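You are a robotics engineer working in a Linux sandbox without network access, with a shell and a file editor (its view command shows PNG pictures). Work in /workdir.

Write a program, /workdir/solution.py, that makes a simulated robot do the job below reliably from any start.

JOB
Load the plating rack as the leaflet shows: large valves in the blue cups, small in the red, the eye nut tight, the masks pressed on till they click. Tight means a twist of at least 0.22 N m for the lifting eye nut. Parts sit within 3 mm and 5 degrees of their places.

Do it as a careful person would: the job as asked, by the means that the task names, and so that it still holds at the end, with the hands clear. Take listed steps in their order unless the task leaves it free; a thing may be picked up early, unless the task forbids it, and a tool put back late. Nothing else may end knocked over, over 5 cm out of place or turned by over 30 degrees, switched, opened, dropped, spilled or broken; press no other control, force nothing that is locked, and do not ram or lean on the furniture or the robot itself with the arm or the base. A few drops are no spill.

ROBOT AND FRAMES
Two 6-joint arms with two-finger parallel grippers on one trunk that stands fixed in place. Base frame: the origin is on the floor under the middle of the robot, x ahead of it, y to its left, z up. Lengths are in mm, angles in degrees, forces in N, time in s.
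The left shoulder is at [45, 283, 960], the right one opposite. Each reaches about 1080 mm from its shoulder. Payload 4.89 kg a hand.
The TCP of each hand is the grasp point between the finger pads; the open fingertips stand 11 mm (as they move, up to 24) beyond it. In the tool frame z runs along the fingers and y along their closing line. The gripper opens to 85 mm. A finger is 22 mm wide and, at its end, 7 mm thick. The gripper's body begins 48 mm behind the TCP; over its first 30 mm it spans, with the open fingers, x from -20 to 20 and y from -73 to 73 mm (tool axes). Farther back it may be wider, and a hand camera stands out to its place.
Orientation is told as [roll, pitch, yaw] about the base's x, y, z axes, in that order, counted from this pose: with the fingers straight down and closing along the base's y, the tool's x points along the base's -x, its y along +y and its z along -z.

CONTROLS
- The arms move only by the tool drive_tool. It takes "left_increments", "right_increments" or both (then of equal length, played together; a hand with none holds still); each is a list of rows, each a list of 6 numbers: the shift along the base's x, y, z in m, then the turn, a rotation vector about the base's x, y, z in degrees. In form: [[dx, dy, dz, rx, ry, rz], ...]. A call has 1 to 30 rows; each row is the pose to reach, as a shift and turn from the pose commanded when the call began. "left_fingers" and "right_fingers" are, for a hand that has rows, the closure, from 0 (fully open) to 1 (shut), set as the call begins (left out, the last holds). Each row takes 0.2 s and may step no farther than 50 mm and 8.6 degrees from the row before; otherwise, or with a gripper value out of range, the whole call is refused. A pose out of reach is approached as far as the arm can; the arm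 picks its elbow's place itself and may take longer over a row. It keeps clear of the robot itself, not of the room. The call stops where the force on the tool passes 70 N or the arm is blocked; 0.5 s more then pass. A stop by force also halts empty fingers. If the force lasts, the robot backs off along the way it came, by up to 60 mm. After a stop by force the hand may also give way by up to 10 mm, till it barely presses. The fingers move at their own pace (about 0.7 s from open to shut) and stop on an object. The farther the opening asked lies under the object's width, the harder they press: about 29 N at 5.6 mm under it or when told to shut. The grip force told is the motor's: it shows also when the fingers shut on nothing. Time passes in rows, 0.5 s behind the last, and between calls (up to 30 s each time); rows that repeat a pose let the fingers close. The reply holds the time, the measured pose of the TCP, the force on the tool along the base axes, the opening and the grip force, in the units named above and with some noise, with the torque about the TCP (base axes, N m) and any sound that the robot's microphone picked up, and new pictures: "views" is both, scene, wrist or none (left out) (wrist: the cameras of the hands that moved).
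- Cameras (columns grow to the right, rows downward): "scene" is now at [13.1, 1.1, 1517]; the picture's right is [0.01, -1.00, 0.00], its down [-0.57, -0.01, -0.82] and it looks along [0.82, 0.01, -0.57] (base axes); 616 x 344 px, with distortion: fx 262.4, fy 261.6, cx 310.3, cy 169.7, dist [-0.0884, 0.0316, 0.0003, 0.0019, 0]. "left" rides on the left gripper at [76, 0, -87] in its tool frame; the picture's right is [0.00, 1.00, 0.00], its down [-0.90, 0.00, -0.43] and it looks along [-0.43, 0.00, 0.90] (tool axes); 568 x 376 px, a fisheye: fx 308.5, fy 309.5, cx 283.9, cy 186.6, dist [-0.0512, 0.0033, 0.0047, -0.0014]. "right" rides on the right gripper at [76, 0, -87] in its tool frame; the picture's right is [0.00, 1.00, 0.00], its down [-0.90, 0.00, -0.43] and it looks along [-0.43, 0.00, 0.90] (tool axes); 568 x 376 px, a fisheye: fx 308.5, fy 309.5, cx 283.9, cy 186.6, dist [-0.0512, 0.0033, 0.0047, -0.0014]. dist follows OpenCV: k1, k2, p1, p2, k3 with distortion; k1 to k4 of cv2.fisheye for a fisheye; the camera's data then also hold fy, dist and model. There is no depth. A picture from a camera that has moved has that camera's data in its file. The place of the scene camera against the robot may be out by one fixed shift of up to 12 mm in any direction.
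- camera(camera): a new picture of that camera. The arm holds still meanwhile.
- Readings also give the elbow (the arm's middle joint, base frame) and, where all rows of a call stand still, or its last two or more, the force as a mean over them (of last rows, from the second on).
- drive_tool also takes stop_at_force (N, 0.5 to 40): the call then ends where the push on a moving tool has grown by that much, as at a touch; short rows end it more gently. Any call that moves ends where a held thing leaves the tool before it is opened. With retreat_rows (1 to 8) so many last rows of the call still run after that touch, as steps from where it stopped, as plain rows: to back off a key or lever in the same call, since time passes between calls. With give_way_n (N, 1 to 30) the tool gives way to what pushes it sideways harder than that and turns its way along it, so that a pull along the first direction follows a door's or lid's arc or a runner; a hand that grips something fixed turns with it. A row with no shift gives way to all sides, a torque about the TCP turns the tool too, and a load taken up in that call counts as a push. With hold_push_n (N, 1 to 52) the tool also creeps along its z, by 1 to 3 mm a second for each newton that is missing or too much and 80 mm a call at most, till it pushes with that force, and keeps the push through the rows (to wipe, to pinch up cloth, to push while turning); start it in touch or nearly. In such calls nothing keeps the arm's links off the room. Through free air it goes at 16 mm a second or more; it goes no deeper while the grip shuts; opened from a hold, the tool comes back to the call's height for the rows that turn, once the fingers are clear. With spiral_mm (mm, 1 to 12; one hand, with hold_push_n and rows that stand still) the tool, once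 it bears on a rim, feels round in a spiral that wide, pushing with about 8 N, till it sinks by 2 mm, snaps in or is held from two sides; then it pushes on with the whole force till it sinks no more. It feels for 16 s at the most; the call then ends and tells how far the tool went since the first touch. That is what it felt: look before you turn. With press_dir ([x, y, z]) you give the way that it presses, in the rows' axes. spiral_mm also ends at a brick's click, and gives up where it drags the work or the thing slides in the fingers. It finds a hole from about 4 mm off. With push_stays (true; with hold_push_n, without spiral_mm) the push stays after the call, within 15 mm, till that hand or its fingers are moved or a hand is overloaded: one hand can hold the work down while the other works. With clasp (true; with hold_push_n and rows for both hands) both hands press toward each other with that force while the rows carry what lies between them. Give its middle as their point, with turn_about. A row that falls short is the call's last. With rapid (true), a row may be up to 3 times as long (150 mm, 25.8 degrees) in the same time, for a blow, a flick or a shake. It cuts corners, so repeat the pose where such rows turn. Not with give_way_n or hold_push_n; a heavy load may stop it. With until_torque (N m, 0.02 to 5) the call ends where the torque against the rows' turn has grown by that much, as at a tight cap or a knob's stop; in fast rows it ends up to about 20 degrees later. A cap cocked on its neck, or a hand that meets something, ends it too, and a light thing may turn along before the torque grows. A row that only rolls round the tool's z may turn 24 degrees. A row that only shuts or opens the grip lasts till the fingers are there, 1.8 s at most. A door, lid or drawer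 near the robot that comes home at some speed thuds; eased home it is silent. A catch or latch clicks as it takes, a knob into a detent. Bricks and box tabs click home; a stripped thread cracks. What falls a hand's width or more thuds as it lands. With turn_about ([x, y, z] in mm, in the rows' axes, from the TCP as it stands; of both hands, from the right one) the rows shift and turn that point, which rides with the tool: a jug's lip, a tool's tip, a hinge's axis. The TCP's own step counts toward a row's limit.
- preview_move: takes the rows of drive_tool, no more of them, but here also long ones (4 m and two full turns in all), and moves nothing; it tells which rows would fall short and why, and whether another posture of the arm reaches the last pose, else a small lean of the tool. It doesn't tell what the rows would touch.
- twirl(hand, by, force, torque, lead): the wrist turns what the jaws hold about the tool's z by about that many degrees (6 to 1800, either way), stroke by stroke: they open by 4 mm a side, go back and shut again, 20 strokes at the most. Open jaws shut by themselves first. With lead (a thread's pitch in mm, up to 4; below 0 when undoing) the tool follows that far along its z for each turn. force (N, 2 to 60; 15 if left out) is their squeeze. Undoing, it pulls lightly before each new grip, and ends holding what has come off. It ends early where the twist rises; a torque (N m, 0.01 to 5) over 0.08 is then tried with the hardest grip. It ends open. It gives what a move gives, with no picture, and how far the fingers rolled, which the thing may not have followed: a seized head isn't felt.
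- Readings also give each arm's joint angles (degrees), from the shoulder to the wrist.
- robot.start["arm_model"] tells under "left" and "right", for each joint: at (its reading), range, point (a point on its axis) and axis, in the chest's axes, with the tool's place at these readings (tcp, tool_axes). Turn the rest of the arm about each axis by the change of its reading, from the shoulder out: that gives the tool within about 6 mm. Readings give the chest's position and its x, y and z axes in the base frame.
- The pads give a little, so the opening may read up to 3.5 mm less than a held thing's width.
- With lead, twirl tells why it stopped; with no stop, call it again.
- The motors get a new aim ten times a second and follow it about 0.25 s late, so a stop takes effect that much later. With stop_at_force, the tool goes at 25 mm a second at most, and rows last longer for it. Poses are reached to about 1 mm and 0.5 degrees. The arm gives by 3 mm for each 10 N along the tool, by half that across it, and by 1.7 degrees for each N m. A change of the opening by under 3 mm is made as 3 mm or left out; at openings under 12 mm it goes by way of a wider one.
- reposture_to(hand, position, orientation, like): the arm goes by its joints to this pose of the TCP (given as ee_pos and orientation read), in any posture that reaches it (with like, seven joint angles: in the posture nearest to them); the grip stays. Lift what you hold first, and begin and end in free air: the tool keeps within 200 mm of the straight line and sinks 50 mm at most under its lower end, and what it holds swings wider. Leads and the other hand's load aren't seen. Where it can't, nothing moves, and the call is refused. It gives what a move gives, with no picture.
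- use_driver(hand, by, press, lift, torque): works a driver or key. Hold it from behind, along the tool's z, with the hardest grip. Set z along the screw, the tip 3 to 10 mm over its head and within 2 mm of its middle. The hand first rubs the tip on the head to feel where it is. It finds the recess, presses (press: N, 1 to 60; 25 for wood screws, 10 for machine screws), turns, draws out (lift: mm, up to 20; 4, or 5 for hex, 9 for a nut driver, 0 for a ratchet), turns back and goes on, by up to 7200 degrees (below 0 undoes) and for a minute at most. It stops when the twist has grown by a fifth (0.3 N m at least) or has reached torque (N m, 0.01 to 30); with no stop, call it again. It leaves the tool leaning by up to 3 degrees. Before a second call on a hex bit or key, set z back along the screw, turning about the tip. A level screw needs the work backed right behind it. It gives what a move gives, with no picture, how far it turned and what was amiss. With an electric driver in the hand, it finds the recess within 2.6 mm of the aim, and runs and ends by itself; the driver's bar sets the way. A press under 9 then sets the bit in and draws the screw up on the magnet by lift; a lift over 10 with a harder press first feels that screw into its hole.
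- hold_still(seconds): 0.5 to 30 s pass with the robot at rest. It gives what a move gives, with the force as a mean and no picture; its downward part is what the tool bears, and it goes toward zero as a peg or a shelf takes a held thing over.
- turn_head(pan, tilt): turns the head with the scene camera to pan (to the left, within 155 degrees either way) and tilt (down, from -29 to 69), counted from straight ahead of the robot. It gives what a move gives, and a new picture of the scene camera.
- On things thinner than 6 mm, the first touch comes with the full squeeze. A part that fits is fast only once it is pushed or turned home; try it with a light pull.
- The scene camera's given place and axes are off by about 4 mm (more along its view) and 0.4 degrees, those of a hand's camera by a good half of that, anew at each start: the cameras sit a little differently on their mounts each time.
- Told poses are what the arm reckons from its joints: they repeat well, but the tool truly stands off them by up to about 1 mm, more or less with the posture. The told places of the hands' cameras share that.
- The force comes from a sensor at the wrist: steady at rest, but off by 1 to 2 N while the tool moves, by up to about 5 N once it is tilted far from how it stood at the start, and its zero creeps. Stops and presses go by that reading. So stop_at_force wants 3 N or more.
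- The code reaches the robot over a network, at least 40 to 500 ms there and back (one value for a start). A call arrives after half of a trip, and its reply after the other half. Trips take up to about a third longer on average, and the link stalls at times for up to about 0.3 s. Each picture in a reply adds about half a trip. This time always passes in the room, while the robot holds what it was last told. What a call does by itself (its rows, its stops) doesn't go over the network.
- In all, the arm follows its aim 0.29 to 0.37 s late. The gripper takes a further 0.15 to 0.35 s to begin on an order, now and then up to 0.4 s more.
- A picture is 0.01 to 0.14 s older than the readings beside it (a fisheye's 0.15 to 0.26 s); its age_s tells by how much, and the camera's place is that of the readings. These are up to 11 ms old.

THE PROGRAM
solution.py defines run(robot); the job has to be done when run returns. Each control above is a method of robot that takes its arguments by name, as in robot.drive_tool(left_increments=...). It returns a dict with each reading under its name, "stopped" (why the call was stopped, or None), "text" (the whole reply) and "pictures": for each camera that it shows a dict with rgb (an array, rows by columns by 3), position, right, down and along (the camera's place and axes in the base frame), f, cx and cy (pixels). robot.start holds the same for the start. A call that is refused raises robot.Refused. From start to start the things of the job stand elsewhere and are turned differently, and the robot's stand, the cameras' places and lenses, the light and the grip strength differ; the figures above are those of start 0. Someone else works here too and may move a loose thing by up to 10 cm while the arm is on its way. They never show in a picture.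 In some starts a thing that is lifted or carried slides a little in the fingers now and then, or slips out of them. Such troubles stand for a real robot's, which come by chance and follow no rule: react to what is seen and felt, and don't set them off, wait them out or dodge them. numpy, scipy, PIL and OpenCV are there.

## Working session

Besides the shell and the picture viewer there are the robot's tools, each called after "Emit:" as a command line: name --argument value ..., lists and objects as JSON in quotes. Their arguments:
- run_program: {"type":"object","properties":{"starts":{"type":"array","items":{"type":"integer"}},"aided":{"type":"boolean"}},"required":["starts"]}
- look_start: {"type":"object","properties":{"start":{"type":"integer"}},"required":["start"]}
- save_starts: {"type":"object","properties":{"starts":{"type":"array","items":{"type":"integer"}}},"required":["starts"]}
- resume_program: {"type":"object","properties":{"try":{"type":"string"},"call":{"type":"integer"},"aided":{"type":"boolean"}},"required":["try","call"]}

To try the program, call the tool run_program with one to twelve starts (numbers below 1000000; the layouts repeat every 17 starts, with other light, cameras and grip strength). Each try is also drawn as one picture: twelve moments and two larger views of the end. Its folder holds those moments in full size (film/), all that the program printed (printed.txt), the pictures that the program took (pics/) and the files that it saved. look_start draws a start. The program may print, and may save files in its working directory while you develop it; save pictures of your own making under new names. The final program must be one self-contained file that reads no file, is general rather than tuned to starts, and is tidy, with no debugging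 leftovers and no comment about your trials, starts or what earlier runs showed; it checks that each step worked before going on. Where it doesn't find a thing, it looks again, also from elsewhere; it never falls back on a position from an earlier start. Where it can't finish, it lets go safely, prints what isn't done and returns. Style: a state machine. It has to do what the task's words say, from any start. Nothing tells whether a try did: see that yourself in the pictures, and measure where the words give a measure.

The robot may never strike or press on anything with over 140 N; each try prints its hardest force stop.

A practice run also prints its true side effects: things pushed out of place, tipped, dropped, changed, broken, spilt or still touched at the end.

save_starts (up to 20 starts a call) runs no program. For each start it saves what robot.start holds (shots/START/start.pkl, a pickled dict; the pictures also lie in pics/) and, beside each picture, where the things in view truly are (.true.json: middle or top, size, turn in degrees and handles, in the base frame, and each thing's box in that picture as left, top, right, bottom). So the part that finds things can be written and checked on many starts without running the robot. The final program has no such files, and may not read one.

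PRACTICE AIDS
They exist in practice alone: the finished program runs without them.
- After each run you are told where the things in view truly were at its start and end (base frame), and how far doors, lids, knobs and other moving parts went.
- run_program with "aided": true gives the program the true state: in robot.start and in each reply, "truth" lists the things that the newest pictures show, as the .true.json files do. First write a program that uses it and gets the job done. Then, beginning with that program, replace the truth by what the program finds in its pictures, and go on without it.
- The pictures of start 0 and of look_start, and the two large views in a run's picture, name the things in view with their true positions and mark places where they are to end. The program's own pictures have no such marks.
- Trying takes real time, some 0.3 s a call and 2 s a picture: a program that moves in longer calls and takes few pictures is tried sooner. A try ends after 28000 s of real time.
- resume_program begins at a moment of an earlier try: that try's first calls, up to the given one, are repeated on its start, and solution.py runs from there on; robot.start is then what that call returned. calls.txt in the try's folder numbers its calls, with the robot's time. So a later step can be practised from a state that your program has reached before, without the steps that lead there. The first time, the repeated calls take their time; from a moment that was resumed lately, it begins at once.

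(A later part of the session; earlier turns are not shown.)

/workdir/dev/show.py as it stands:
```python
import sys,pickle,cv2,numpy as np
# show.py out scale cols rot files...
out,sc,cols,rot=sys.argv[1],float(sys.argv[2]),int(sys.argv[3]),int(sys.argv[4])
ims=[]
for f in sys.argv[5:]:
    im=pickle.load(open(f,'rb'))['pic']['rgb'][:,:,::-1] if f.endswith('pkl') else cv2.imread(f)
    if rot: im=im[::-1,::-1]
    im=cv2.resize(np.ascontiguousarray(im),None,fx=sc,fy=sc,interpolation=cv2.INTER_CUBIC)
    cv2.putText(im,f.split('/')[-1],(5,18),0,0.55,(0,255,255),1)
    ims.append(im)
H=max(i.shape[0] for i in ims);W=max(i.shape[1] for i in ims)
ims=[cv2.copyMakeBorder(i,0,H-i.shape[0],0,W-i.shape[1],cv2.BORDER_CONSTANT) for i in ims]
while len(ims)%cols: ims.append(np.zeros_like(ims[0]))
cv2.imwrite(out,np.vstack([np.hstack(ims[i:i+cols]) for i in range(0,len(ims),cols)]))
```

Emit:
run_program --starts '[1,2,3,5,8,12]' --aided true

```text
start 1: the program ran to its end; ended at 31 s after 26 calls; force stops 0; side effects: none; picture: runs/005_start1/film.png
truly, at the start (base frame, mm): plating rack foot middle [863.0, 8.0, 798.0], turned -86.0 degrees; unplated intake valve middle [825.0, 320.0, 796.0], turned -91.0 degrees; unplated exhaust valve middle [824.0, 212.0, 796.0], turned -91.0 degrees; unplated intake valve middle [884.0, 265.0, 796.0], turned -91.0 degrees; unplated exhaust valve middle [824.0, 266.0, 796.0], turned -91.0 degrees; unplated intake valve middle [823.0, 158.0, 796.0], turned -91.0 degrees; unplated exhaust valve middle [885.0, 319.0, 796.0], turned -91.0 degrees; unplated intake valve middle [884.0, 211.0, 796.0], turned -91.0 degrees; unplated exhaust valve middle [883.0, 157.0, 796.0], turned -91.0 degrees; spacer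 sleeve middle [950.0, -315.0, 769.0], turned -107.0 degrees; stem spider middle [990.0, -185.0, 757.0], turned -80.0 degrees; tip mask middle [835.0, -155.0, 759.0], turned -90.0 degrees; tip mask middle [835.0, -195.0, 759.0], turned -90.0 degrees; tip mask middle [825.0, -229.0, 759.0], turned -86.0 degrees; tip mask middle [825.0, -276.0, 759.0], turned -96.0 degrees; tip mask middle [882.0, -160.0, 759.0], turned -96.0 degrees
truly, at the end (base frame, mm): plating rack foot middle [863.0, 8.0, 798.0], turned -86.0 degrees; unplated intake valve middle [825.0, 320.0, 796.0], turned -91.0 degrees; unplated exhaust valve middle [824.0, 212.0, 796.0], turned -91.0 degrees; unplated intake valve middle [884.0, 265.0, 796.0], turned -91.0 degrees; unplated exhaust valve middle [824.0, 266.0, 796.0], turned -91.0 degrees; unplated intake valve middle [823.0, 158.0, 796.0], turned -91.0 degrees; unplated exhaust valve middle [885.0, 319.0, 796.0], turned -91.0 degrees; unplated intake valve middle [884.0, 211.0, 796.0], turned -91.0 degrees; unplated exhaust valve middle [883.0, 157.0, 796.0], turned -91.0 degrees; spacer sleeve middle [950.0, -315.0, 769.0], turned -107.0 degrees; stem spider middle [990.0, -185.0, 757.0], turned -80.0 degrees; tip mask middle [835.0, -155.0, 759.0], turned -90.0 degrees; tip mask middle [835.0, -195.0, 759.0], turned -90.0 degrees; tip mask middle [825.0, -229.0, 759.0], turned -86.0 degrees; tip mask middle [825.0, -276.0, 759.0], turned -96.0 degrees; tip mask middle [882.0, -160.0, 759.0], turned -96.0 degrees
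8, -0.1] F [-0.2, 0.6, -0.4] T [-0.1, -0.05, -0.02] gap 85.1 0.0 el 51.4 j6 4.0 
r t 5.7 [899.8, -329.6, 930.2] [0.0, -9.9, 9.9] F [0.3, 1.0, -0.3] T [-0.15, 0.06, -0.03] gap 85.1 0.1 el 56.7 j6 -13.3 
r t 8.2 [859.7, -214.9, 840.2] [0.1, -0.2, 0.0] F [0.0, -0.4, 0.2] T [0.07, 0.0, 0.02] gap 85.1 0.2 el 55.3 j6 5.0 
r t 10.6 [699.9, -350.3, 999.3] [0.2, -0.2, 0.0] F [0.1, 0.0, -0.5] T [0.0, 0.02, -0.02] gap 85.1 0.0 el 85.9 j6 -5.8 
l t 12.8 [799.9, 230.2, 989.1] [-0.1, 0.0, 0.1] F [-0.3, -0.3, 0.0] T [0.03, -0.05, 0.01] gap 85.1 0.0 el 60.5 j6 4.3 
l t 14.7 [899.7, 310.0, 919.6] [0.0, -10.0, 0.0] F [-0.3, -0.2, -0.2] T [0.04, -0.06, -0.01] gap 85.1 0.1 el 56.8 j6 -1.7 
l t 16.4 [899.7, 190.2, 919.6] [0.1, -9.9, -10.0] F [-0.2, -0.7, -0.2] T [0.11, -0.03, 0.01] gap 85.1 0.1 el 49.5 j6 -3.7 
l t 18.4 [870.1, 40.0, 920.2] [-0.2, -15.0, -19.9] F [0.0, -0.4, -0.9] T [0.07, -0.01, -0.01] gap 85.1 0.1 el 48.8 j6 -3.6 
l t 20.7 [699.7, 200.2, 949.9] [0.1, -0.1, -0.2] F [-0.1, -0.8, 0.0] T [0.12, -0.01, 0.0] gap 85.1 0.0 el 83.7 j6 7.3 
l t 21.9 [699.8, 200.1, 949.8] [0.1, 0.0, -0.3] F [0.0, -0.3, 0.2] T [0.06, 0.0, 0.0] gap 85.1 0.0 el 83.7 j6 7.3 
l t 23.1 [700.9, 200.1, 949.6] [0.1, 0.0, -0.3] F [-0.2, -0.3, -0.3] T [0.06, -0.02, 0.01] gap 85.1 0.0 el 83.5 j6 7.3 
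l t 24.3 [700.8, 200.1, 949.6] [0.1, 0.0, -0.3] F [-0.1, -0.5, -0.4] T [0.09, -0.01, 0.0] gap 85.1 0.1 el 83.5 j6 7.3 
l t 25.5 [700.8, 200.1, 949.6] [0.1, 0.0, -0.3] F [0.0, -0.5, -0.2] T [0.08, 0.0, 0.01] gap 85.1 0.1 el 83.5 j6 7.3 
l t 26.7 [700.8, 200.1, 949.6] [0.1, 0.0, -0.3] F [-0.3, -0.4, -0.3] T [0.07, -0.05, 0.0] gap 85.1 0.1 el 83.5 j6 7.3 
l t 27.9 [701.0, 201.2, 949.8] [0.1, 0.0, -0.3] F [0.2, -1.0, 0.3] T [0.15, 0.04, 0.01] gap 85.1 0.1 el 83.6 j6 7.2 
l t 29.9 [700.9, 201.1, 920.1] [0.1, 0.0, -0.3] F [-0.3, -0.3, 0.3] T [0.06, -0.04, 0.03] gap 85.1 0.0 el 85.7 j6 7.2 
l t 31.1 [701.0, 201.1, 920.2] [0.1, 0.0, -0.3] F [0.0, -0.2, 0.5] T [0.04, 0.01, 0.02] gap 85.1 0.2 el 85.7 j6 7.2 
dict_keys(['stopped', 'text', 'clock', 'left_ee_pos', 'left_orientation', 'left_force', 'left_mean force', 'left_ft_torque', 'left_finger_gap', 'left_grip_force', 'left_joint angles', 'left_elbow', 'right_ee_pos', 'right_orientation', 'right_force', 'right_mean force', 'right_ft_torque', 'right_finger_gap', 'right_grip_force', 'right_joint angles', 'right_elbow', "left joints allow a turn about the tool's z of", 'chest position', 'chest axes', 'head pan, tilt', 'truth', 'pictures'])
wall 33.613789081573486

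start 2: the program ran to its end; ended at 33 s after 26 calls; force stops 0; side effects: none; picture: runs/005_start2/film.png
truly, at the start (base frame, mm): plating rack foot middle [921.0, 12.0, 798.0], turned -84.0 degrees; unplated intake valve middle [839.0, 360.0, 796.0], turned -111.0 degrees; unplated exhaust valve middle [800.0, 260.0, 796.0], turned -111.0 degrees; unplated intake valve middle [876.0, 288.0, 796.0], turned -111.0 degrees; unplated exhaust valve middle [820.0, 310.0, 796.0], turned -111.0 degrees; unplated intake valve middle [781.0, 209.0, 796.0], turned -111.0 degrees; unplated exhaust valve middle [895.0, 338.0, 796.0], turned -111.0 degrees; unplated intake valve middle [856.0, 238.0, 796.0], turned -111.0 degrees; unplated exhaust valve middle [836.0, 187.0, 796.0], turned -111.0 degrees; spacer sleeve middle [833.0, -343.0, 769.0], turned -65.0 degrees; stem spider middle [999.0, -185.0, 757.0], turned -81.0 degrees; tip mask middle [835.0, -155.0, 759.0], turned -90.0 degrees; tip mask middle [826.0, -189.0, 759.0], turned -92.0 degrees; tip mask middle [825.0, -234.0, 759.0], turned -88.0 degrees; tip mask middle [835.0, -275.0, 759.0], turned -90.0 degrees; tip mask middle [873.0, -145.0, 759.0], turned -77.0 degrees
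truly, at the end (base frame, mm): plating rack foot middle [921.0, 12.0, 798.0], turned -84.0 degrees; unplated intake valve middle [839.0, 360.0, 796.0], turned -111.0 degrees; unplated exhaust valve middle [800.0, 260.0, 796.0], turned -111.0 degrees; unplated intake valve middle [876.0, 288.0, 796.0], turned -111.0 degrees; unplated exhaust valve middle [820.0, 310.0, 796.0], turned -111.0 degrees; unplated intake valve middle [781.0, 209.0, 796.0], turned -111.0 degrees; unplated exhaust valve middle [895.0, 338.0, 796.0], turned -111.0 degrees; unplated intake valve middle [856.0, 238.0, 796.0], turned -111.0 degrees; unplated exhaust valve middle [836.0, 187.0, 796.0], turned -111.0 degrees; spacer sleeve middle [833.0, -343.0, 769.0], turned -65.0 degrees; stem spider middle [999.0, -185.0, 757.0], turned -81.0 degrees; tip mask middle [835.0, -155.0, 759.0], turned -90.0 degrees; tip mask middle [826.0, -189.0, 759.0], turned -92.0 degrees; tip mask middle [825.0, -234.0, 759.0], turned -88.0 degrees; tip mask middle [835.0, -275.0, 759.0], turned -90.0 degrees; tip mask middle [873.0, -145.0, 759.0], turned -77.0 degrees
.9, -0.1] F [0.1, -0.6, 0.3] T [0.08, 0.0, 0.03] gap 85.1 0.1 el 51.5 j6 4.1 
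r t 5.9 [899.8, -329.8, 930.0] [0.0, -10.1, 9.9] F [0.1, -0.2, 0.0] T [0.03, -0.01, 0.02] gap 85.1 0.2 el 56.9 j6 -13.5 
r t 8.7 [859.8, -214.6, 839.8] [-0.2, -0.1, -0.1] F [0.0, -0.1, 0.2] T [0.0, -0.02, 0.0] gap 85.1 0.1 el 54.9 j6 5.2 
r t 11.2 [699.8, -349.8, 1000.2] [-0.1, -0.2, -0.1] F [0.1, 0.3, 0.2] T [-0.04, 0.01, 0.01] gap 85.1 0.0 el 85.7 j6 -5.6 
l t 13.2 [800.0, 229.7, 989.5] [0.0, 0.1, 0.1] F [-0.2, 0.4, 0.2] T [-0.04, -0.04, 0.01] gap 85.1 0.1 el 60.3 j6 4.4 
l t 15.3 [899.5, 310.5, 920.0] [0.0, -9.9, 0.0] F [0.0, 0.2, 0.0] T [-0.01, 0.0, 0.0] gap 85.1 0.1 el 56.8 j6 -1.7 
l t 17.3 [899.6, 189.9, 920.1] [0.2, -9.8, -10.1] F [0.0, 0.3, 0.0] T [-0.03, 0.01, 0.0] gap 85.1 0.0 el 49.2 j6 -3.7 
l t 19.4 [869.6, 39.8, 920.5] [-0.1, -15.2, -20.0] F [0.1, 0.6, -0.2] T [-0.07, 0.02, -0.02] gap 85.1 0.1 el 49.2 j6 -3.7 
l t 22.0 [699.5, 200.3, 950.0] [-0.3, -0.2, -0.1] F [0.4, -0.1, -0.3] T [0.03, 0.04, 0.01] gap 85.1 0.1 el 84.0 j6 7.3 
l t 23.2 [699.7, 200.1, 950.0] [-0.2, -0.2, -0.2] F [0.1, -0.1, -0.1] T [0.03, 0.0, 0.01] gap 85.1 0.1 el 83.9 j6 7.3 
l t 24.4 [700.9, 200.2, 950.0] [-0.2, -0.2, -0.2] F [0.2, -0.2, -0.2] T [0.02, 0.01, 0.0] gap 85.1 0.0 el 83.7 j6 7.3 
l t 25.6 [700.9, 200.2, 949.9] [-0.2, -0.2, -0.2] F [0.1, 0.1, -0.3] T [-0.01, -0.01, 0.0] gap 85.1 0.0 el 83.7 j6 7.3 
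l t 26.9 [700.9, 200.2, 949.9] [-0.2, -0.2, -0.2] F [0.3, -0.2, -0.1] T [0.04, 0.03, 0.01] gap 85.1 0.1 el 83.7 j6 7.3 
l t 28.1 [700.9, 200.2, 949.9] [-0.2, -0.2, -0.2] F [0.1, -0.1, -0.1] T [0.03, 0.02, 0.0] gap 85.1 0.1 el 83.7 j6 7.3 
l t 29.3 [700.7, 201.4, 950.2] [-0.2, -0.2, -0.2] F [0.3, 0.0, -0.2] T [0.01, 0.02, 0.0] gap 85.1 0.1 el 83.8 j6 7.2 
l t 31.3 [700.7, 201.3, 920.3] [-0.2, -0.1, -0.2] F [0.2, 0.1, 0.6] T [-0.01, 0.04, 0.01] gap 85.1 0.0 el 86.0 j6 7.2 
l t 32.6 [700.8, 201.3, 920.5] [-0.2, -0.2, -0.2] F [0.4, 0.1, 0.5] T [-0.01, 0.05, 0.01] gap 85.1 0.1 el 86.0 j6 7.2 
dict_keys(['stopped', 'text', 'clock', 'left_ee_pos', 'left_orientation', 'left_force', 'left_mean force', 'left_ft_torque', 'left_finger_gap', 'left_grip_force', 'left_joint angles', 'left_elbow', 'right_ee_pos', 'right_orientation', 'right_force', 'right_mean force', 'right_ft_torque', 'right_finger_gap', 'right_grip_force', 'right_joint angles', 'right_elbow', "left joints allow a turn about the tool's z of", 'chest position', 'chest axes', 'head pan, tilt', 'truth', 'pictures'])
wall 33.013550996780396

start 3: the program ran to its end; ended at 28 s after 26 calls; force stops 0; side effects: none; picture: runs/005_start3/film.png
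truly, at the start (base frame, mm): plating rack foot middle [900.0, 0.0, 798.0], turned -84.0 degrees; unplated intake valve middle [882.0, 364.0, 796.0], turned -120.0 degrees; unplated exhaust valve middle [828.0, 271.0, 796.0], turned -120.0 degrees; unplated intake valve middle [907.0, 288.0, 796.0], turned -120.0 degrees; unplated exhaust valve middle [855.0, 318.0, 796.0], turned -120.0 degrees; unplated intake valve middle [801.0, 224.0, 796.0], turned -120.0 degrees; unplated exhaust valve middle [934.0, 334.0, 796.0], turned -120.0 degrees; unplated intake valve middle [880.0, 241.0, 796.0], turned -120.0 degrees; unplated exhaust valve middle [853.0, 194.0, 796.0], turned -120.0 degrees; spacer sleeve middle [847.0, -341.0, 769.0], turned -103.0 degrees; stem spider middle [980.0, -190.0, 757.0], turned -92.0 degrees; tip mask middle [826.0, -155.0, 759.0], turned -86.0 degrees; tip mask middle [842.0, -185.0, 759.0], turned -91.0 degrees; tip mask middle [841.0, -214.0, 759.0], turned -88.0 degrees; tip mask middle [844.0, -273.0, 759.0], turned -96.0 degrees; tip mask middle [881.0, -143.0, 759.0], turned -86.0 degrees
truly, at the end (base frame, mm): plating rack foot middle [900.0, 0.0, 798.0], turned -84.0 degrees; unplated intake valve middle [882.0, 364.0, 796.0], turned -120.0 degrees; unplated exhaust valve middle [828.0, 271.0, 796.0], turned -120.0 degrees; unplated intake valve middle [907.0, 288.0, 796.0], turned -120.0 degrees; unplated exhaust valve middle [855.0, 318.0, 796.0], turned -120.0 degrees; unplated intake valve middle [801.0, 224.0, 796.0], turned -120.0 degrees; unplated exhaust valve middle [934.0, 334.0, 796.0], turned -120.0 degrees; unplated intake valve middle [880.0, 241.0, 796.0], turned -120.0 degrees; unplated exhaust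 valve middle [853.0, 194.0, 796.0], turned -120.0 degrees; spacer sleeve middle [847.0, -341.0, 769.0], turned -103.0 degrees; stem spider middle [980.0, -190.0, 757.0], turned -92.0 degrees; tip mask middle [826.0, -155.0, 759.0], turned -86.0 degrees; tip mask middle [842.0, -185.0, 759.0], turned -91.0 degrees; tip mask middle [841.0, -214.0, 759.0], turned -88.0 degrees; tip mask middle [844.0, -273.0, 759.0], turned -96.0 degrees; tip mask middle [881.0, -143.0, 759.0], turned -86.0 degrees
 -0.1] T [0.19, 0.09, 0.02] gap 85.1 0.0 el 51.7 j6 4.0 
r t 5.6 [900.0, -330.1, 929.9] [0.0, -10.2, 10.1] F [-0.3, -1.5, 1.0] T [0.22, -0.03, 0.03] gap 85.1 0.1 el 57.0 j6 -13.6 
r t 8.0 [859.6, -214.4, 839.8] [0.0, 0.0, 0.1] F [-0.4, -0.8, 0.0] T [0.13, -0.08, -0.01] gap 85.1 0.1 el 54.9 j6 5.0 
r t 10.1 [699.6, -350.1, 1000.1] [0.1, 0.0, 0.1] F [0.0, 0.2, 0.2] T [-0.01, -0.01, -0.03] gap 85.1 0.0 el 85.7 j6 -5.9 
l t 11.9 [800.4, 230.0, 989.5] [0.0, 0.0, 0.0] F [-0.8, 0.8, -0.7] T [-0.1, -0.1, 0.01] gap 85.1 0.2 el 60.3 j6 4.4 
l t 13.7 [900.1, 310.2, 920.1] [-0.2, -9.7, 0.1] F [-1.3, -0.1, -0.6] T [0.02, -0.18, 0.03] gap 85.1 0.1 el 56.4 j6 -1.7 
l t 15.3 [899.8, 189.6, 920.2] [0.2, -10.0, -10.0] F [-0.8, -0.1, -0.3] T [0.03, -0.11, 0.04] gap 85.1 0.0 el 49.5 j6 -3.6 
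l t 17.1 [869.9, 39.5, 919.9] [0.1, -14.7, -19.8] F [-1.4, -0.1, -0.2] T [0.03, -0.18, 0.08] gap 85.1 0.1 el 48.3 j6 -3.4 
l t 19.2 [700.3, 199.8, 950.6] [-0.2, -0.1, 0.2] F [-0.4, 0.1, -0.7] T [-0.02, -0.06, 0.01] gap 85.1 0.0 el 83.7 j6 7.7 
l t 20.2 [700.1, 200.1, 949.9] [-0.1, -0.1, 0.1] F [-0.2, -0.2, -0.6] T [0.02, -0.02, 0.01] gap 85.1 0.0 el 83.7 j6 7.6 
l t 21.2 [700.1, 200.0, 949.9] [-0.1, -0.1, 0.1] F [-0.2, -0.4, -0.6] T [0.06, -0.02, 0.0] gap 85.1 0.1 el 83.7 j6 7.6 
l t 22.3 [701.2, 199.8, 949.7] [-0.1, -0.1, 0.1] F [-0.2, -0.6, -0.4] T [0.08, -0.02, 0.02] gap 85.1 0.0 el 83.5 j6 7.6 
l t 23.3 [701.1, 199.7, 949.7] [-0.1, -0.1, 0.1] F [-0.2, -0.6, -0.5] T [0.09, -0.02, 0.01] gap 85.1 0.0 el 83.5 j6 7.6 
l t 24.4 [701.0, 201.0, 950.1] [-0.1, -0.1, 0.1] F [-0.3, -0.3, 0.2] T [0.05, -0.05, 0.01] gap 85.1 0.1 el 83.6 j6 7.6 
l t 25.4 [701.0, 200.9, 950.0] [-0.1, -0.1, 0.1] F [-0.4, -0.3, 0.1] T [0.06, -0.06, 0.01] gap 85.1 0.1 el 83.6 j6 7.6 
l t 27.3 [700.8, 200.7, 920.0] [-0.1, 0.0, 0.1] F [-0.3, -1.2, 0.5] T [0.16, -0.04, 0.01] gap 85.1 0.0 el 85.8 j6 7.6 
l t 28.3 [700.9, 200.7, 920.2] [-0.1, -0.1, 0.1] F [-0.2, -1.0, 0.3] T [0.13, -0.03, 0.01] gap 85.1 0.0 el 85.8 j6 7.6 
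dict_keys(['stopped', 'text', 'clock', 'left_ee_pos', 'left_orientation', 'left_force', 'left_mean force', 'left_ft_torque', 'left_finger_gap', 'left_grip_force', 'left_joint angles', 'left_elbow', 'right_ee_pos', 'right_orientation', 'right_force', 'right_mean force', 'right_ft_torque', 'right_finger_gap', 'right_grip_force', 'right_joint angles', 'right_elbow', "left joints allow a turn about the tool's z of", 'chest position', 'chest axes', 'head pan, tilt', 'truth', 'pictures'])
wall 30.90632653236389

start 5: the program ran to its end; ended at 36 s after 26 calls; force stops 0; side effects: none; picture: runs/005_start5/film.png
truly, at the start (base frame, mm): plating rack foot middle [924.0, -1.0, 798.0], turned -85.0 degrees; unplated intake valve middle [794.0, 322.0, 796.0], turned -90.0 degrees; unplated exhaust valve middle [794.0, 214.0, 796.0], turned -90.0 degrees; unplated intake valve middle [854.0, 268.0, 796.0], turned -90.0 degrees; unplated exhaust valve middle [794.0, 268.0, 796.0], turned -90.0 degrees; unplated intake valve middle [794.0, 160.0, 796.0], turned -90.0 degrees; unplated exhaust valve middle [854.0, 322.0, 796.0], turned -90.0 degrees; unplated intake valve middle [854.0, 214.0, 796.0], turned -90.0 degrees; unplated exhaust valve middle [854.0, 160.0, 796.0], turned -90.0 degrees; spacer sleeve middle [1028.0, -304.0, 769.0], turned -102.0 degrees; stem spider middle [991.0, -185.0, 757.0], turned -80.0 degrees; tip mask middle [828.0, -144.0, 759.0], turned -93.0 degrees; tip mask middle [847.0, -179.0, 759.0], turned -92.0 degrees; tip mask middle [832.0, -246.0, 759.0], turned -95.0 degrees; tip mask middle [834.0, -275.0, 759.0], turned -84.0 degrees; tip mask middle [884.0, -146.0, 759.0], turned -96.0 degrees
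truly, at the end (base frame, mm): plating rack foot middle [924.0, -1.0, 798.0], turned -85.0 degrees; unplated intake valve middle [794.0, 322.0, 796.0], turned -90.0 degrees; unplated exhaust valve middle [794.0, 214.0, 796.0], turned -90.0 degrees; unplated intake valve middle [854.0, 268.0, 796.0], turned -90.0 degrees; unplated exhaust valve middle [794.0, 268.0, 796.0], turned -90.0 degrees; unplated intake valve middle [794.0, 160.0, 796.0], turned -90.0 degrees; unplated exhaust valve middle [854.0, 322.0, 796.0], turned -90.0 degrees; unplated intake valve middle [854.0, 214.0, 796.0], turned -90.0 degrees; unplated exhaust valve middle [854.0, 160.0, 796.0], turned -90.0 degrees; spacer sleeve middle [1028.0, -304.0, 769.0], turned -102.0 degrees; stem spider middle [991.0, -185.0, 757.0], turned -80.0 degrees; tip mask middle [828.0, -144.0, 759.0], turned -93.0 degrees; tip mask middle [847.0, -179.0, 759.0], turned -92.0 degrees; tip mask middle [832.0, -246.0, 759.0], turned -95.0 degrees; tip mask middle [834.0, -275.0, 759.0], turned -84.0 degrees; tip mask middle [884.0, -146.0, 759.0], turned -96.0 degrees
7, 930.1] [0.2, -9.9, 0.0] F [-0.4, 0.4, 0.2] T [-0.04, -0.04, -0.02] gap 85.2 0.0 el 51.4 j6 3.9 
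r t 6.5 [900.5, -330.1, 930.3] [0.2, -10.0, 9.8] F [-0.5, 0.7, 0.1] T [-0.09, -0.06, -0.02] gap 85.2 0.1 el 56.5 j6 -13.4 
r t 9.5 [859.6, -214.6, 840.2] [0.0, -0.2, 0.2] F [0.1, 0.4, 0.1] T [-0.04, -0.01, 0.0] gap 85.2 0.1 el 55.2 j6 4.9 
r t 12.3 [700.1, -349.6, 999.7] [0.0, -0.3, 0.2] F [-0.5, 0.2, 0.2] T [-0.02, -0.06, 0.0] gap 85.2 0.1 el 85.9 j6 -6.0 
l t 14.8 [800.0, 230.1, 989.3] [0.0, 0.1, 0.0] F [0.2, 0.0, 0.3] T [0.0, 0.03, 0.0] gap 85.2 0.0 el 60.3 j6 4.3 
l t 17.4 [899.6, 310.0, 920.0] [0.0, -10.1, 0.0] F [-0.6, -0.2, -0.5] T [0.04, -0.1, 0.01] gap 85.2 0.1 el 57.0 j6 -1.7 
l t 19.7 [899.6, 190.0, 919.9] [0.1, -10.0, -9.9] F [-0.3, 0.1, -0.2] T [0.0, -0.04, 0.0] gap 85.2 0.1 el 49.7 j6 -3.5 
l t 22.0 [870.0, 39.9, 920.0] [0.2, -15.1, -19.9] F [0.2, 0.6, 0.1] T [-0.07, 0.02, -0.01] gap 85.2 0.1 el 49.0 j6 -3.5 
l t 24.9 [699.6, 199.3, 950.3] [-0.1, -0.1, 0.3] F [0.3, 0.0, 0.5] T [0.0, 0.04, -0.01] gap 85.2 0.1 el 83.7 j6 7.8 
l t 26.1 [699.8, 199.2, 950.1] [-0.1, 0.0, 0.2] F [0.3, 0.3, 0.4] T [-0.04, 0.03, -0.01] gap 85.2 0.2 el 83.6 j6 7.8 
l t 27.4 [700.7, 199.3, 950.1] [-0.1, 0.0, 0.2] F [0.5, 0.0, 0.2] T [0.0, 0.09, -0.01] gap 85.2 0.1 el 83.5 j6 7.8 
l t 28.7 [700.7, 199.3, 950.1] [-0.1, 0.0, 0.2] F [0.5, 0.4, 0.3] T [-0.05, 0.06, -0.01] gap 85.2 0.0 el 83.5 j6 7.8 
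l t 30.0 [700.7, 200.6, 950.2] [-0.1, 0.0, 0.2] F [0.0, 0.1, 0.4] T [-0.02, 0.0, -0.01] gap 85.2 0.0 el 83.5 j6 7.7 
l t 31.4 [700.7, 200.5, 950.2] [-0.1, 0.0, 0.2] F [0.1, 0.0, 0.4] T [0.0, 0.03, -0.02] gap 85.2 0.0 el 83.5 j6 7.7 
l t 32.6 [700.7, 200.5, 950.2] [-0.1, 0.0, 0.2] F [0.2, 0.0, 0.3] T [0.0, 0.03, -0.01] gap 85.2 0.1 el 83.5 j6 7.7 
l t 34.7 [700.5, 200.2, 919.7] [-0.1, 0.0, 0.2] F [-0.4, -0.2, 0.5] T [0.03, -0.05, 0.01] gap 85.2 0.0 el 85.8 j6 7.7 
l t 36.1 [700.7, 200.2, 919.8] [-0.1, 0.0, 0.2] F [-0.3, 0.0, 0.8] T [0.0, -0.05, 0.01] gap 85.2 0.1 el 85.8 j6 7.7 
dict_keys(['stopped', 'text', 'clock', 'left_ee_pos', 'left_orientation', 'left_force', 'left_mean force', 'left_ft_torque', 'left_finger_gap', 'left_grip_force', 'left_joint angles', 'left_elbow', 'right_ee_pos', 'right_orientation', 'right_force', 'right_mean force', 'right_ft_torque', 'right_finger_gap', 'right_grip_force', 'right_joint angles', 'right_elbow', "left joints allow a turn about the tool's z of", 'chest position', 'chest axes', 'head pan, tilt', 'truth', 'pictures'])
wall 35.731690645217896

start 8: the program ran to its end; ended at 37 s after 26 calls; force stops 0; side effects: none; picture: runs/005_start8/film.png
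truly, at the start (base frame, mm): plating rack foot middle [898.0, 2.0, 798.0], turned -89.0 degrees; unplated intake valve middle [877.0, 363.0, 796.0], turned -109.0 degrees; unplated exhaust valve middle [841.0, 261.0, 796.0], turned -109.0 degrees; unplated intake valve middle [916.0, 292.0, 796.0], turned -109.0 degrees; unplated exhaust valve middle [859.0, 312.0, 796.0], turned -109.0 degrees; unplated intake valve middle [823.0, 210.0, 796.0], turned -109.0 degrees; unplated exhaust valve middle [933.0, 343.0, 796.0], turned -109.0 degrees; unplated intake valve middle [898.0, 241.0, 796.0], turned -109.0 degrees; unplated exhaust valve middle [880.0, 190.0, 796.0], turned -109.0 degrees; spacer sleeve middle [821.0, -342.0, 769.0], turned -89.0 degrees; stem spider middle [990.0, -172.0, 757.0], turned -88.0 degrees; tip mask middle [835.0, -155.0, 759.0], turned -90.0 degrees; tip mask middle [835.0, -195.0, 759.0], turned -90.0 degrees; tip mask middle [846.0, -244.0, 759.0], turned -87.0 degrees; tip mask middle [835.0, -287.0, 759.0], turned -91.0 degrees; tip mask middle [869.0, -145.0, 759.0], turned -88.0 degrees
truly, at the end (base frame, mm): plating rack foot middle [898.0, 2.0, 798.0], turned -89.0 degrees; unplated intake valve middle [877.0, 363.0, 796.0], turned -109.0 degrees; unplated exhaust valve middle [841.0, 261.0, 796.0], turned -109.0 degrees; unplated intake valve middle [916.0, 292.0, 796.0], turned -109.0 degrees; unplated exhaust valve middle [859.0, 312.0, 796.0], turned -109.0 degrees; unplated intake valve middle [823.0, 210.0, 796.0], turned -109.0 degrees; unplated exhaust valve middle [933.0, 343.0, 796.0], turned -109.0 degrees; unplated intake valve middle [898.0, 241.0, 796.0], turned -109.0 degrees; unplated exhaust valve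 middle [880.0, 190.0, 796.0], turned -109.0 degrees; spacer sleeve middle [821.0, -342.0, 769.0], turned -89.0 degrees; stem spider middle [990.0, -172.0, 757.0], turned -88.0 degrees; tip mask middle [835.0, -155.0, 759.0], turned -90.0 degrees; tip mask middle [835.0, -195.0, 759.0], turned -90.0 degrees; tip mask middle [846.0, -244.0, 759.0], turned -87.0 degrees; tip mask middle [835.0, -287.0, 759.0], turned -91.0 degrees; tip mask middle [869.0, -145.0, 759.0], turned -88.0 degrees
0.7] T [-0.05, -0.1, -0.01] gap 85.1 0.1 el 51.5 j6 4.1 
r t 7.0 [899.9, -330.3, 929.5] [0.0, -10.0, 9.9] F [-0.7, 1.2, -0.1] T [-0.13, -0.09, -0.03] gap 85.1 0.0 el 56.9 j6 -13.4 
r t 10.0 [859.4, -214.6, 839.5] [-0.2, -0.2, 0.2] F [-0.9, -0.7, -0.2] T [0.1, -0.15, 0.02] gap 85.1 0.2 el 55.3 j6 4.9 
r t 12.8 [699.3, -350.7, 1000.1] [0.0, 0.0, 0.2] F [-0.8, 0.1, 0.1] T [0.0, -0.11, -0.02] gap 85.1 0.0 el 85.6 j6 -6.0 
l t 15.1 [799.9, 230.0, 990.2] [0.1, -0.1, 0.0] F [-0.1, -0.7, -0.3] T [0.11, -0.02, 0.01] gap 85.1 0.0 el 60.5 j6 4.3 
l t 17.6 [900.1, 310.2, 920.1] [-0.1, -9.7, -0.1] F [0.4, -0.5, 0.2] T [0.06, 0.04, 0.0] gap 85.1 0.1 el 56.4 j6 -1.8 
l t 19.8 [899.6, 190.1, 919.8] [0.0, -10.0, -10.0] F [-0.8, -0.4, 0.3] T [0.05, -0.13, -0.02] gap 85.1 0.1 el 49.7 j6 -3.6 
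l t 22.3 [869.7, 39.8, 919.9] [0.2, -14.8, -19.9] F [-0.3, -0.4, 0.3] T [0.06, -0.05, 0.01] gap 85.1 0.0 el 48.5 j6 -3.5 
l t 25.1 [700.3, 199.7, 950.6] [-0.2, 0.0, -0.1] F [0.3, -0.6, -0.3] T [0.07, 0.04, -0.01] gap 85.1 0.1 el 83.6 j6 7.4 
l t 26.5 [700.5, 199.5, 950.5] [-0.1, 0.1, -0.2] F [-0.5, -0.1, -0.4] T [0.03, -0.07, 0.0] gap 85.1 0.0 el 83.4 j6 7.4 
l t 27.8 [700.5, 199.5, 950.4] [-0.1, 0.1, -0.2] F [-0.3, 0.0, -0.4] T [0.01, -0.04, -0.01] gap 85.1 0.0 el 83.4 j6 7.4 
l t 29.2 [700.5, 199.5, 950.4] [-0.1, 0.1, -0.2] F [-0.2, 0.0, -0.2] T [0.01, -0.02, 0.0] gap 85.1 0.0 el 83.4 j6 7.4 
l t 30.5 [700.4, 200.6, 950.5] [-0.1, 0.1, -0.2] F [-0.5, -0.4, -0.8] T [0.06, -0.08, 0.0] gap 85.1 0.0 el 83.5 j6 7.3 
l t 31.8 [700.4, 200.6, 950.5] [-0.1, 0.1, -0.2] F [-0.5, -0.1, -0.6] T [0.02, -0.08, -0.01] gap 85.1 0.0 el 83.5 j6 7.3 
l t 33.1 [700.4, 200.6, 950.5] [-0.1, 0.1, -0.2] F [-0.6, -0.3, -0.7] T [0.03, -0.08, -0.01] gap 85.1 0.0 el 83.5 j6 7.3 
l t 35.2 [700.5, 201.1, 920.1] [-0.1, 0.2, -0.2] F [-0.3, 0.0, 0.6] T [0.0, -0.04, 0.01] gap 85.1 0.2 el 85.8 j6 7.2 
l t 36.6 [700.7, 201.1, 920.3] [-0.1, 0.1, -0.2] F [-0.4, -0.1, 0.5] T [0.01, -0.05, 0.01] gap 85.1 0.0 el 85.8 j6 7.2 
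dict_keys(['stopped', 'text', 'clock', 'left_ee_pos', 'left_orientation', 'left_force', 'left_mean force', 'left_ft_torque', 'left_finger_gap', 'left_grip_force', 'left_joint angles', 'left_elbow', 'right_ee_pos', 'right_orientation', 'right_force', 'right_mean force', 'right_ft_torque', 'right_finger_gap', 'right_grip_force', 'right_joint angles', 'right_elbow', "left joints allow a turn about the tool's z of", 'chest position', 'chest axes', 'head pan, tilt', 'truth', 'pictures'])
wall 35.20762014389038

start 12: the program ran to its end; ended at 31 s after 26 calls; force stops 0; side effects: none; picture: runs/005_start12/film.png
truly, at the start (base frame, mm): plating rack foot middle [918.0, 0.0, 798.0], turned -92.0 degrees; unplated intake valve middle [879.0, 348.0, 796.0], turned -113.0 degrees; unplated exhaust valve middle [837.0, 249.0, 796.0], turned -113.0 degrees; unplated intake valve middle [914.0, 275.0, 796.0], turned -113.0 degrees; unplated exhaust valve middle [858.0, 299.0, 796.0], turned -113.0 degrees; unplated intake valve middle [817.0, 199.0, 796.0], turned -113.0 degrees; unplated exhaust valve middle [935.0, 325.0, 796.0], turned -113.0 degrees; unplated intake valve middle [893.0, 226.0, 796.0], turned -113.0 degrees; unplated exhaust valve middle [872.0, 176.0, 796.0], turned -113.0 degrees; spacer sleeve middle [874.0, -345.0, 769.0], turned -96.0 degrees; stem spider middle [1033.0, -197.0, 757.0], turned -86.0 degrees; tip mask middle [835.0, -155.0, 759.0], turned -90.0 degrees; tip mask middle [825.0, -193.0, 759.0], turned -94.0 degrees; tip mask middle [828.0, -241.0, 759.0], turned -102.0 degrees; tip mask middle [835.0, -275.0, 759.0], turned -90.0 degrees; tip mask middle [875.0, -155.0, 759.0], turned -90.0 degrees
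truly, at the end (base frame, mm): plating rack foot middle [918.0, 0.0, 798.0], turned -92.0 degrees; unplated intake valve middle [879.0, 348.0, 796.0], turned -113.0 degrees; unplated exhaust valve middle [837.0, 249.0, 796.0], turned -113.0 degrees; unplated intake valve middle [914.0, 275.0, 796.0], turned -113.0 degrees; unplated exhaust valve middle [858.0, 299.0, 796.0], turned -113.0 degrees; unplated intake valve middle [817.0, 199.0, 796.0], turned -113.0 degrees; unplated exhaust valve middle [935.0, 325.0, 796.0], turned -113.0 degrees; unplated intake valve middle [893.0, 226.0, 796.0], turned -113.0 degrees; unplated exhaust valve middle [872.0, 176.0, 796.0], turned -113.0 degrees; spacer sleeve middle [874.0, -345.0, 769.0], turned -96.0 degrees; stem spider middle [1033.0, -197.0, 757.0], turned -86.0 degrees; tip mask middle [835.0, -155.0, 759.0], turned -90.0 degrees; tip mask middle [825.0, -193.0, 759.0], turned -94.0 degrees; tip mask middle [828.0, -241.0, 759.0], turned -102.0 degrees; tip mask middle [835.0, -275.0, 759.0], turned -90.0 degrees; tip mask middle [875.0, -155.0, 759.0], turned -90.0 degrees
T [0.02, 0.05, 0.03] gap 85.2 0.0 el 51.6 j6 4.1 
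r t 6.1 [899.9, -330.0, 930.2] [0.1, -10.2, 9.7] F [-0.2, 0.2, -0.2] T [-0.03, -0.02, 0.01] gap 85.2 0.0 el 56.9 j6 -13.3 
r t 8.7 [859.8, -214.9, 839.8] [0.1, -0.2, 0.1] F [-0.2, -0.4, 0.5] T [0.07, -0.03, 0.01] gap 85.2 0.0 el 55.3 j6 4.9 
r t 11.0 [700.1, -350.2, 1000.2] [0.2, -0.3, 0.1] F [-0.4, -0.1, 0.0] T [0.03, -0.06, 0.0] gap 85.2 0.1 el 85.8 j6 -6.0 
l t 13.2 [800.1, 230.0, 989.8] [0.0, 0.1, 0.1] F [-0.7, 0.0, -0.6] T [0.01, -0.11, -0.01] gap 85.2 0.0 el 60.3 j6 4.4 
l t 15.2 [899.5, 310.1, 919.6] [0.0, -9.9, 0.0] F [0.2, -0.4, -1.0] T [0.08, -0.02, 0.01] gap 85.2 0.1 el 56.8 j6 -1.7 
l t 16.9 [900.1, 189.7, 919.7] [0.1, -9.9, -9.9] F [0.4, 0.7, -0.7] T [-0.06, 0.04, -0.01] gap 85.2 0.1 el 49.3 j6 -3.5 
l t 18.9 [870.0, 40.3, 920.4] [0.1, -15.1, -20.1] F [-0.4, 0.6, -0.9] T [-0.04, -0.11, 0.0] gap 85.2 0.0 el 49.0 j6 -3.7 
l t 21.2 [699.7, 200.2, 949.8] [-0.2, 0.0, 0.0] F [-0.4, -0.6, -0.4] T [0.09, -0.07, -0.01] gap 85.2 0.1 el 83.8 j6 7.4 
l t 22.4 [699.8, 200.1, 949.6] [-0.2, 0.1, -0.1] F [-0.5, -1.0, -0.4] T [0.15, -0.08, -0.01] gap 85.2 0.1 el 83.7 j6 7.4 
l t 23.6 [700.8, 200.1, 949.8] [-0.2, 0.1, -0.1] F [-0.5, -0.3, -0.5] T [0.07, -0.08, -0.01] gap 85.2 0.1 el 83.5 j6 7.4 
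l t 24.7 [700.8, 200.1, 949.7] [-0.2, 0.1, -0.1] F [-0.1, -0.3, -0.4] T [0.06, -0.02, -0.01] gap 85.2 0.0 el 83.5 j6 7.4 
l t 25.9 [700.8, 200.1, 949.8] [-0.2, 0.1, -0.1] F [-0.1, -0.4, -0.2] T [0.08, -0.01, -0.01] gap 85.2 0.1 el 83.5 j6 7.4 
l t 27.1 [700.8, 200.1, 949.7] [-0.2, 0.1, -0.1] F [-0.2, -0.4, -0.3] T [0.06, -0.04, -0.01] gap 85.2 0.0 el 83.5 j6 7.4 
l t 28.2 [700.8, 201.4, 949.7] [-0.2, 0.1, -0.1] F [-0.2, -1.0, -0.9] T [0.17, -0.06, 0.01] gap 85.2 0.0 el 83.6 j6 7.3 
l t 30.2 [700.8, 201.2, 920.2] [-0.2, 0.1, -0.1] F [-0.3, -0.8, 0.0] T [0.16, -0.06, 0.01] gap 85.2 0.0 el 85.8 j6 7.3 
l t 31.4 [700.8, 201.2, 920.3] [-0.2, 0.1, -0.1] F [-0.5, -0.7, -0.2] T [0.13, -0.09, 0.02] gap 85.2 0.1 el 85.8 j6 7.3 
dict_keys(['stopped', 'text', 'clock', 'left_ee_pos', 'left_orientation', 'left_force', 'left_mean force', 'left_ft_torque', 'left_finger_gap', 'left_grip_force', 'left_joint angles', 'left_elbow', 'right_ee_pos', 'right_orientation', 'right_force', 'right_mean force', 'right_ft_torque', 'right_finger_gap', 'right_grip_force', 'right_joint angles', 'right_elbow', "left joints allow a turn about the tool's z of", 'chest position', 'chest axes', 'head pan, tilt', 'truth', 'pictures'])
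wall 32.161044120788574
```

```bash
cd /workdir; ls runs; for r in runs/00[5-9]* runs/01*; do tail -1 $r/printed.txt; done
```

```text
002_start1
003_start0
004_start0
005_start1
005_start12
005_start2
005_start3
005_start5
005_start8
wall 33.613789081573486
wall 32.161044120788574
wall 33.013550996780396
wall 30.90632653236389
wall 35.731690645217896
wall 35.20762014389038tail: cannot open 'runs/01*/printed.txt' for reading: No such file or directory
```

```bash
cd /workdir
python3 dev/show.py pics/a.png 1.1 3 1 runs/005_start{1,2,3,5,8,12}/R2.pkl runs/005_start{1,2,3,5,8,12}/L2.pkl
```

```text
(no output)
```

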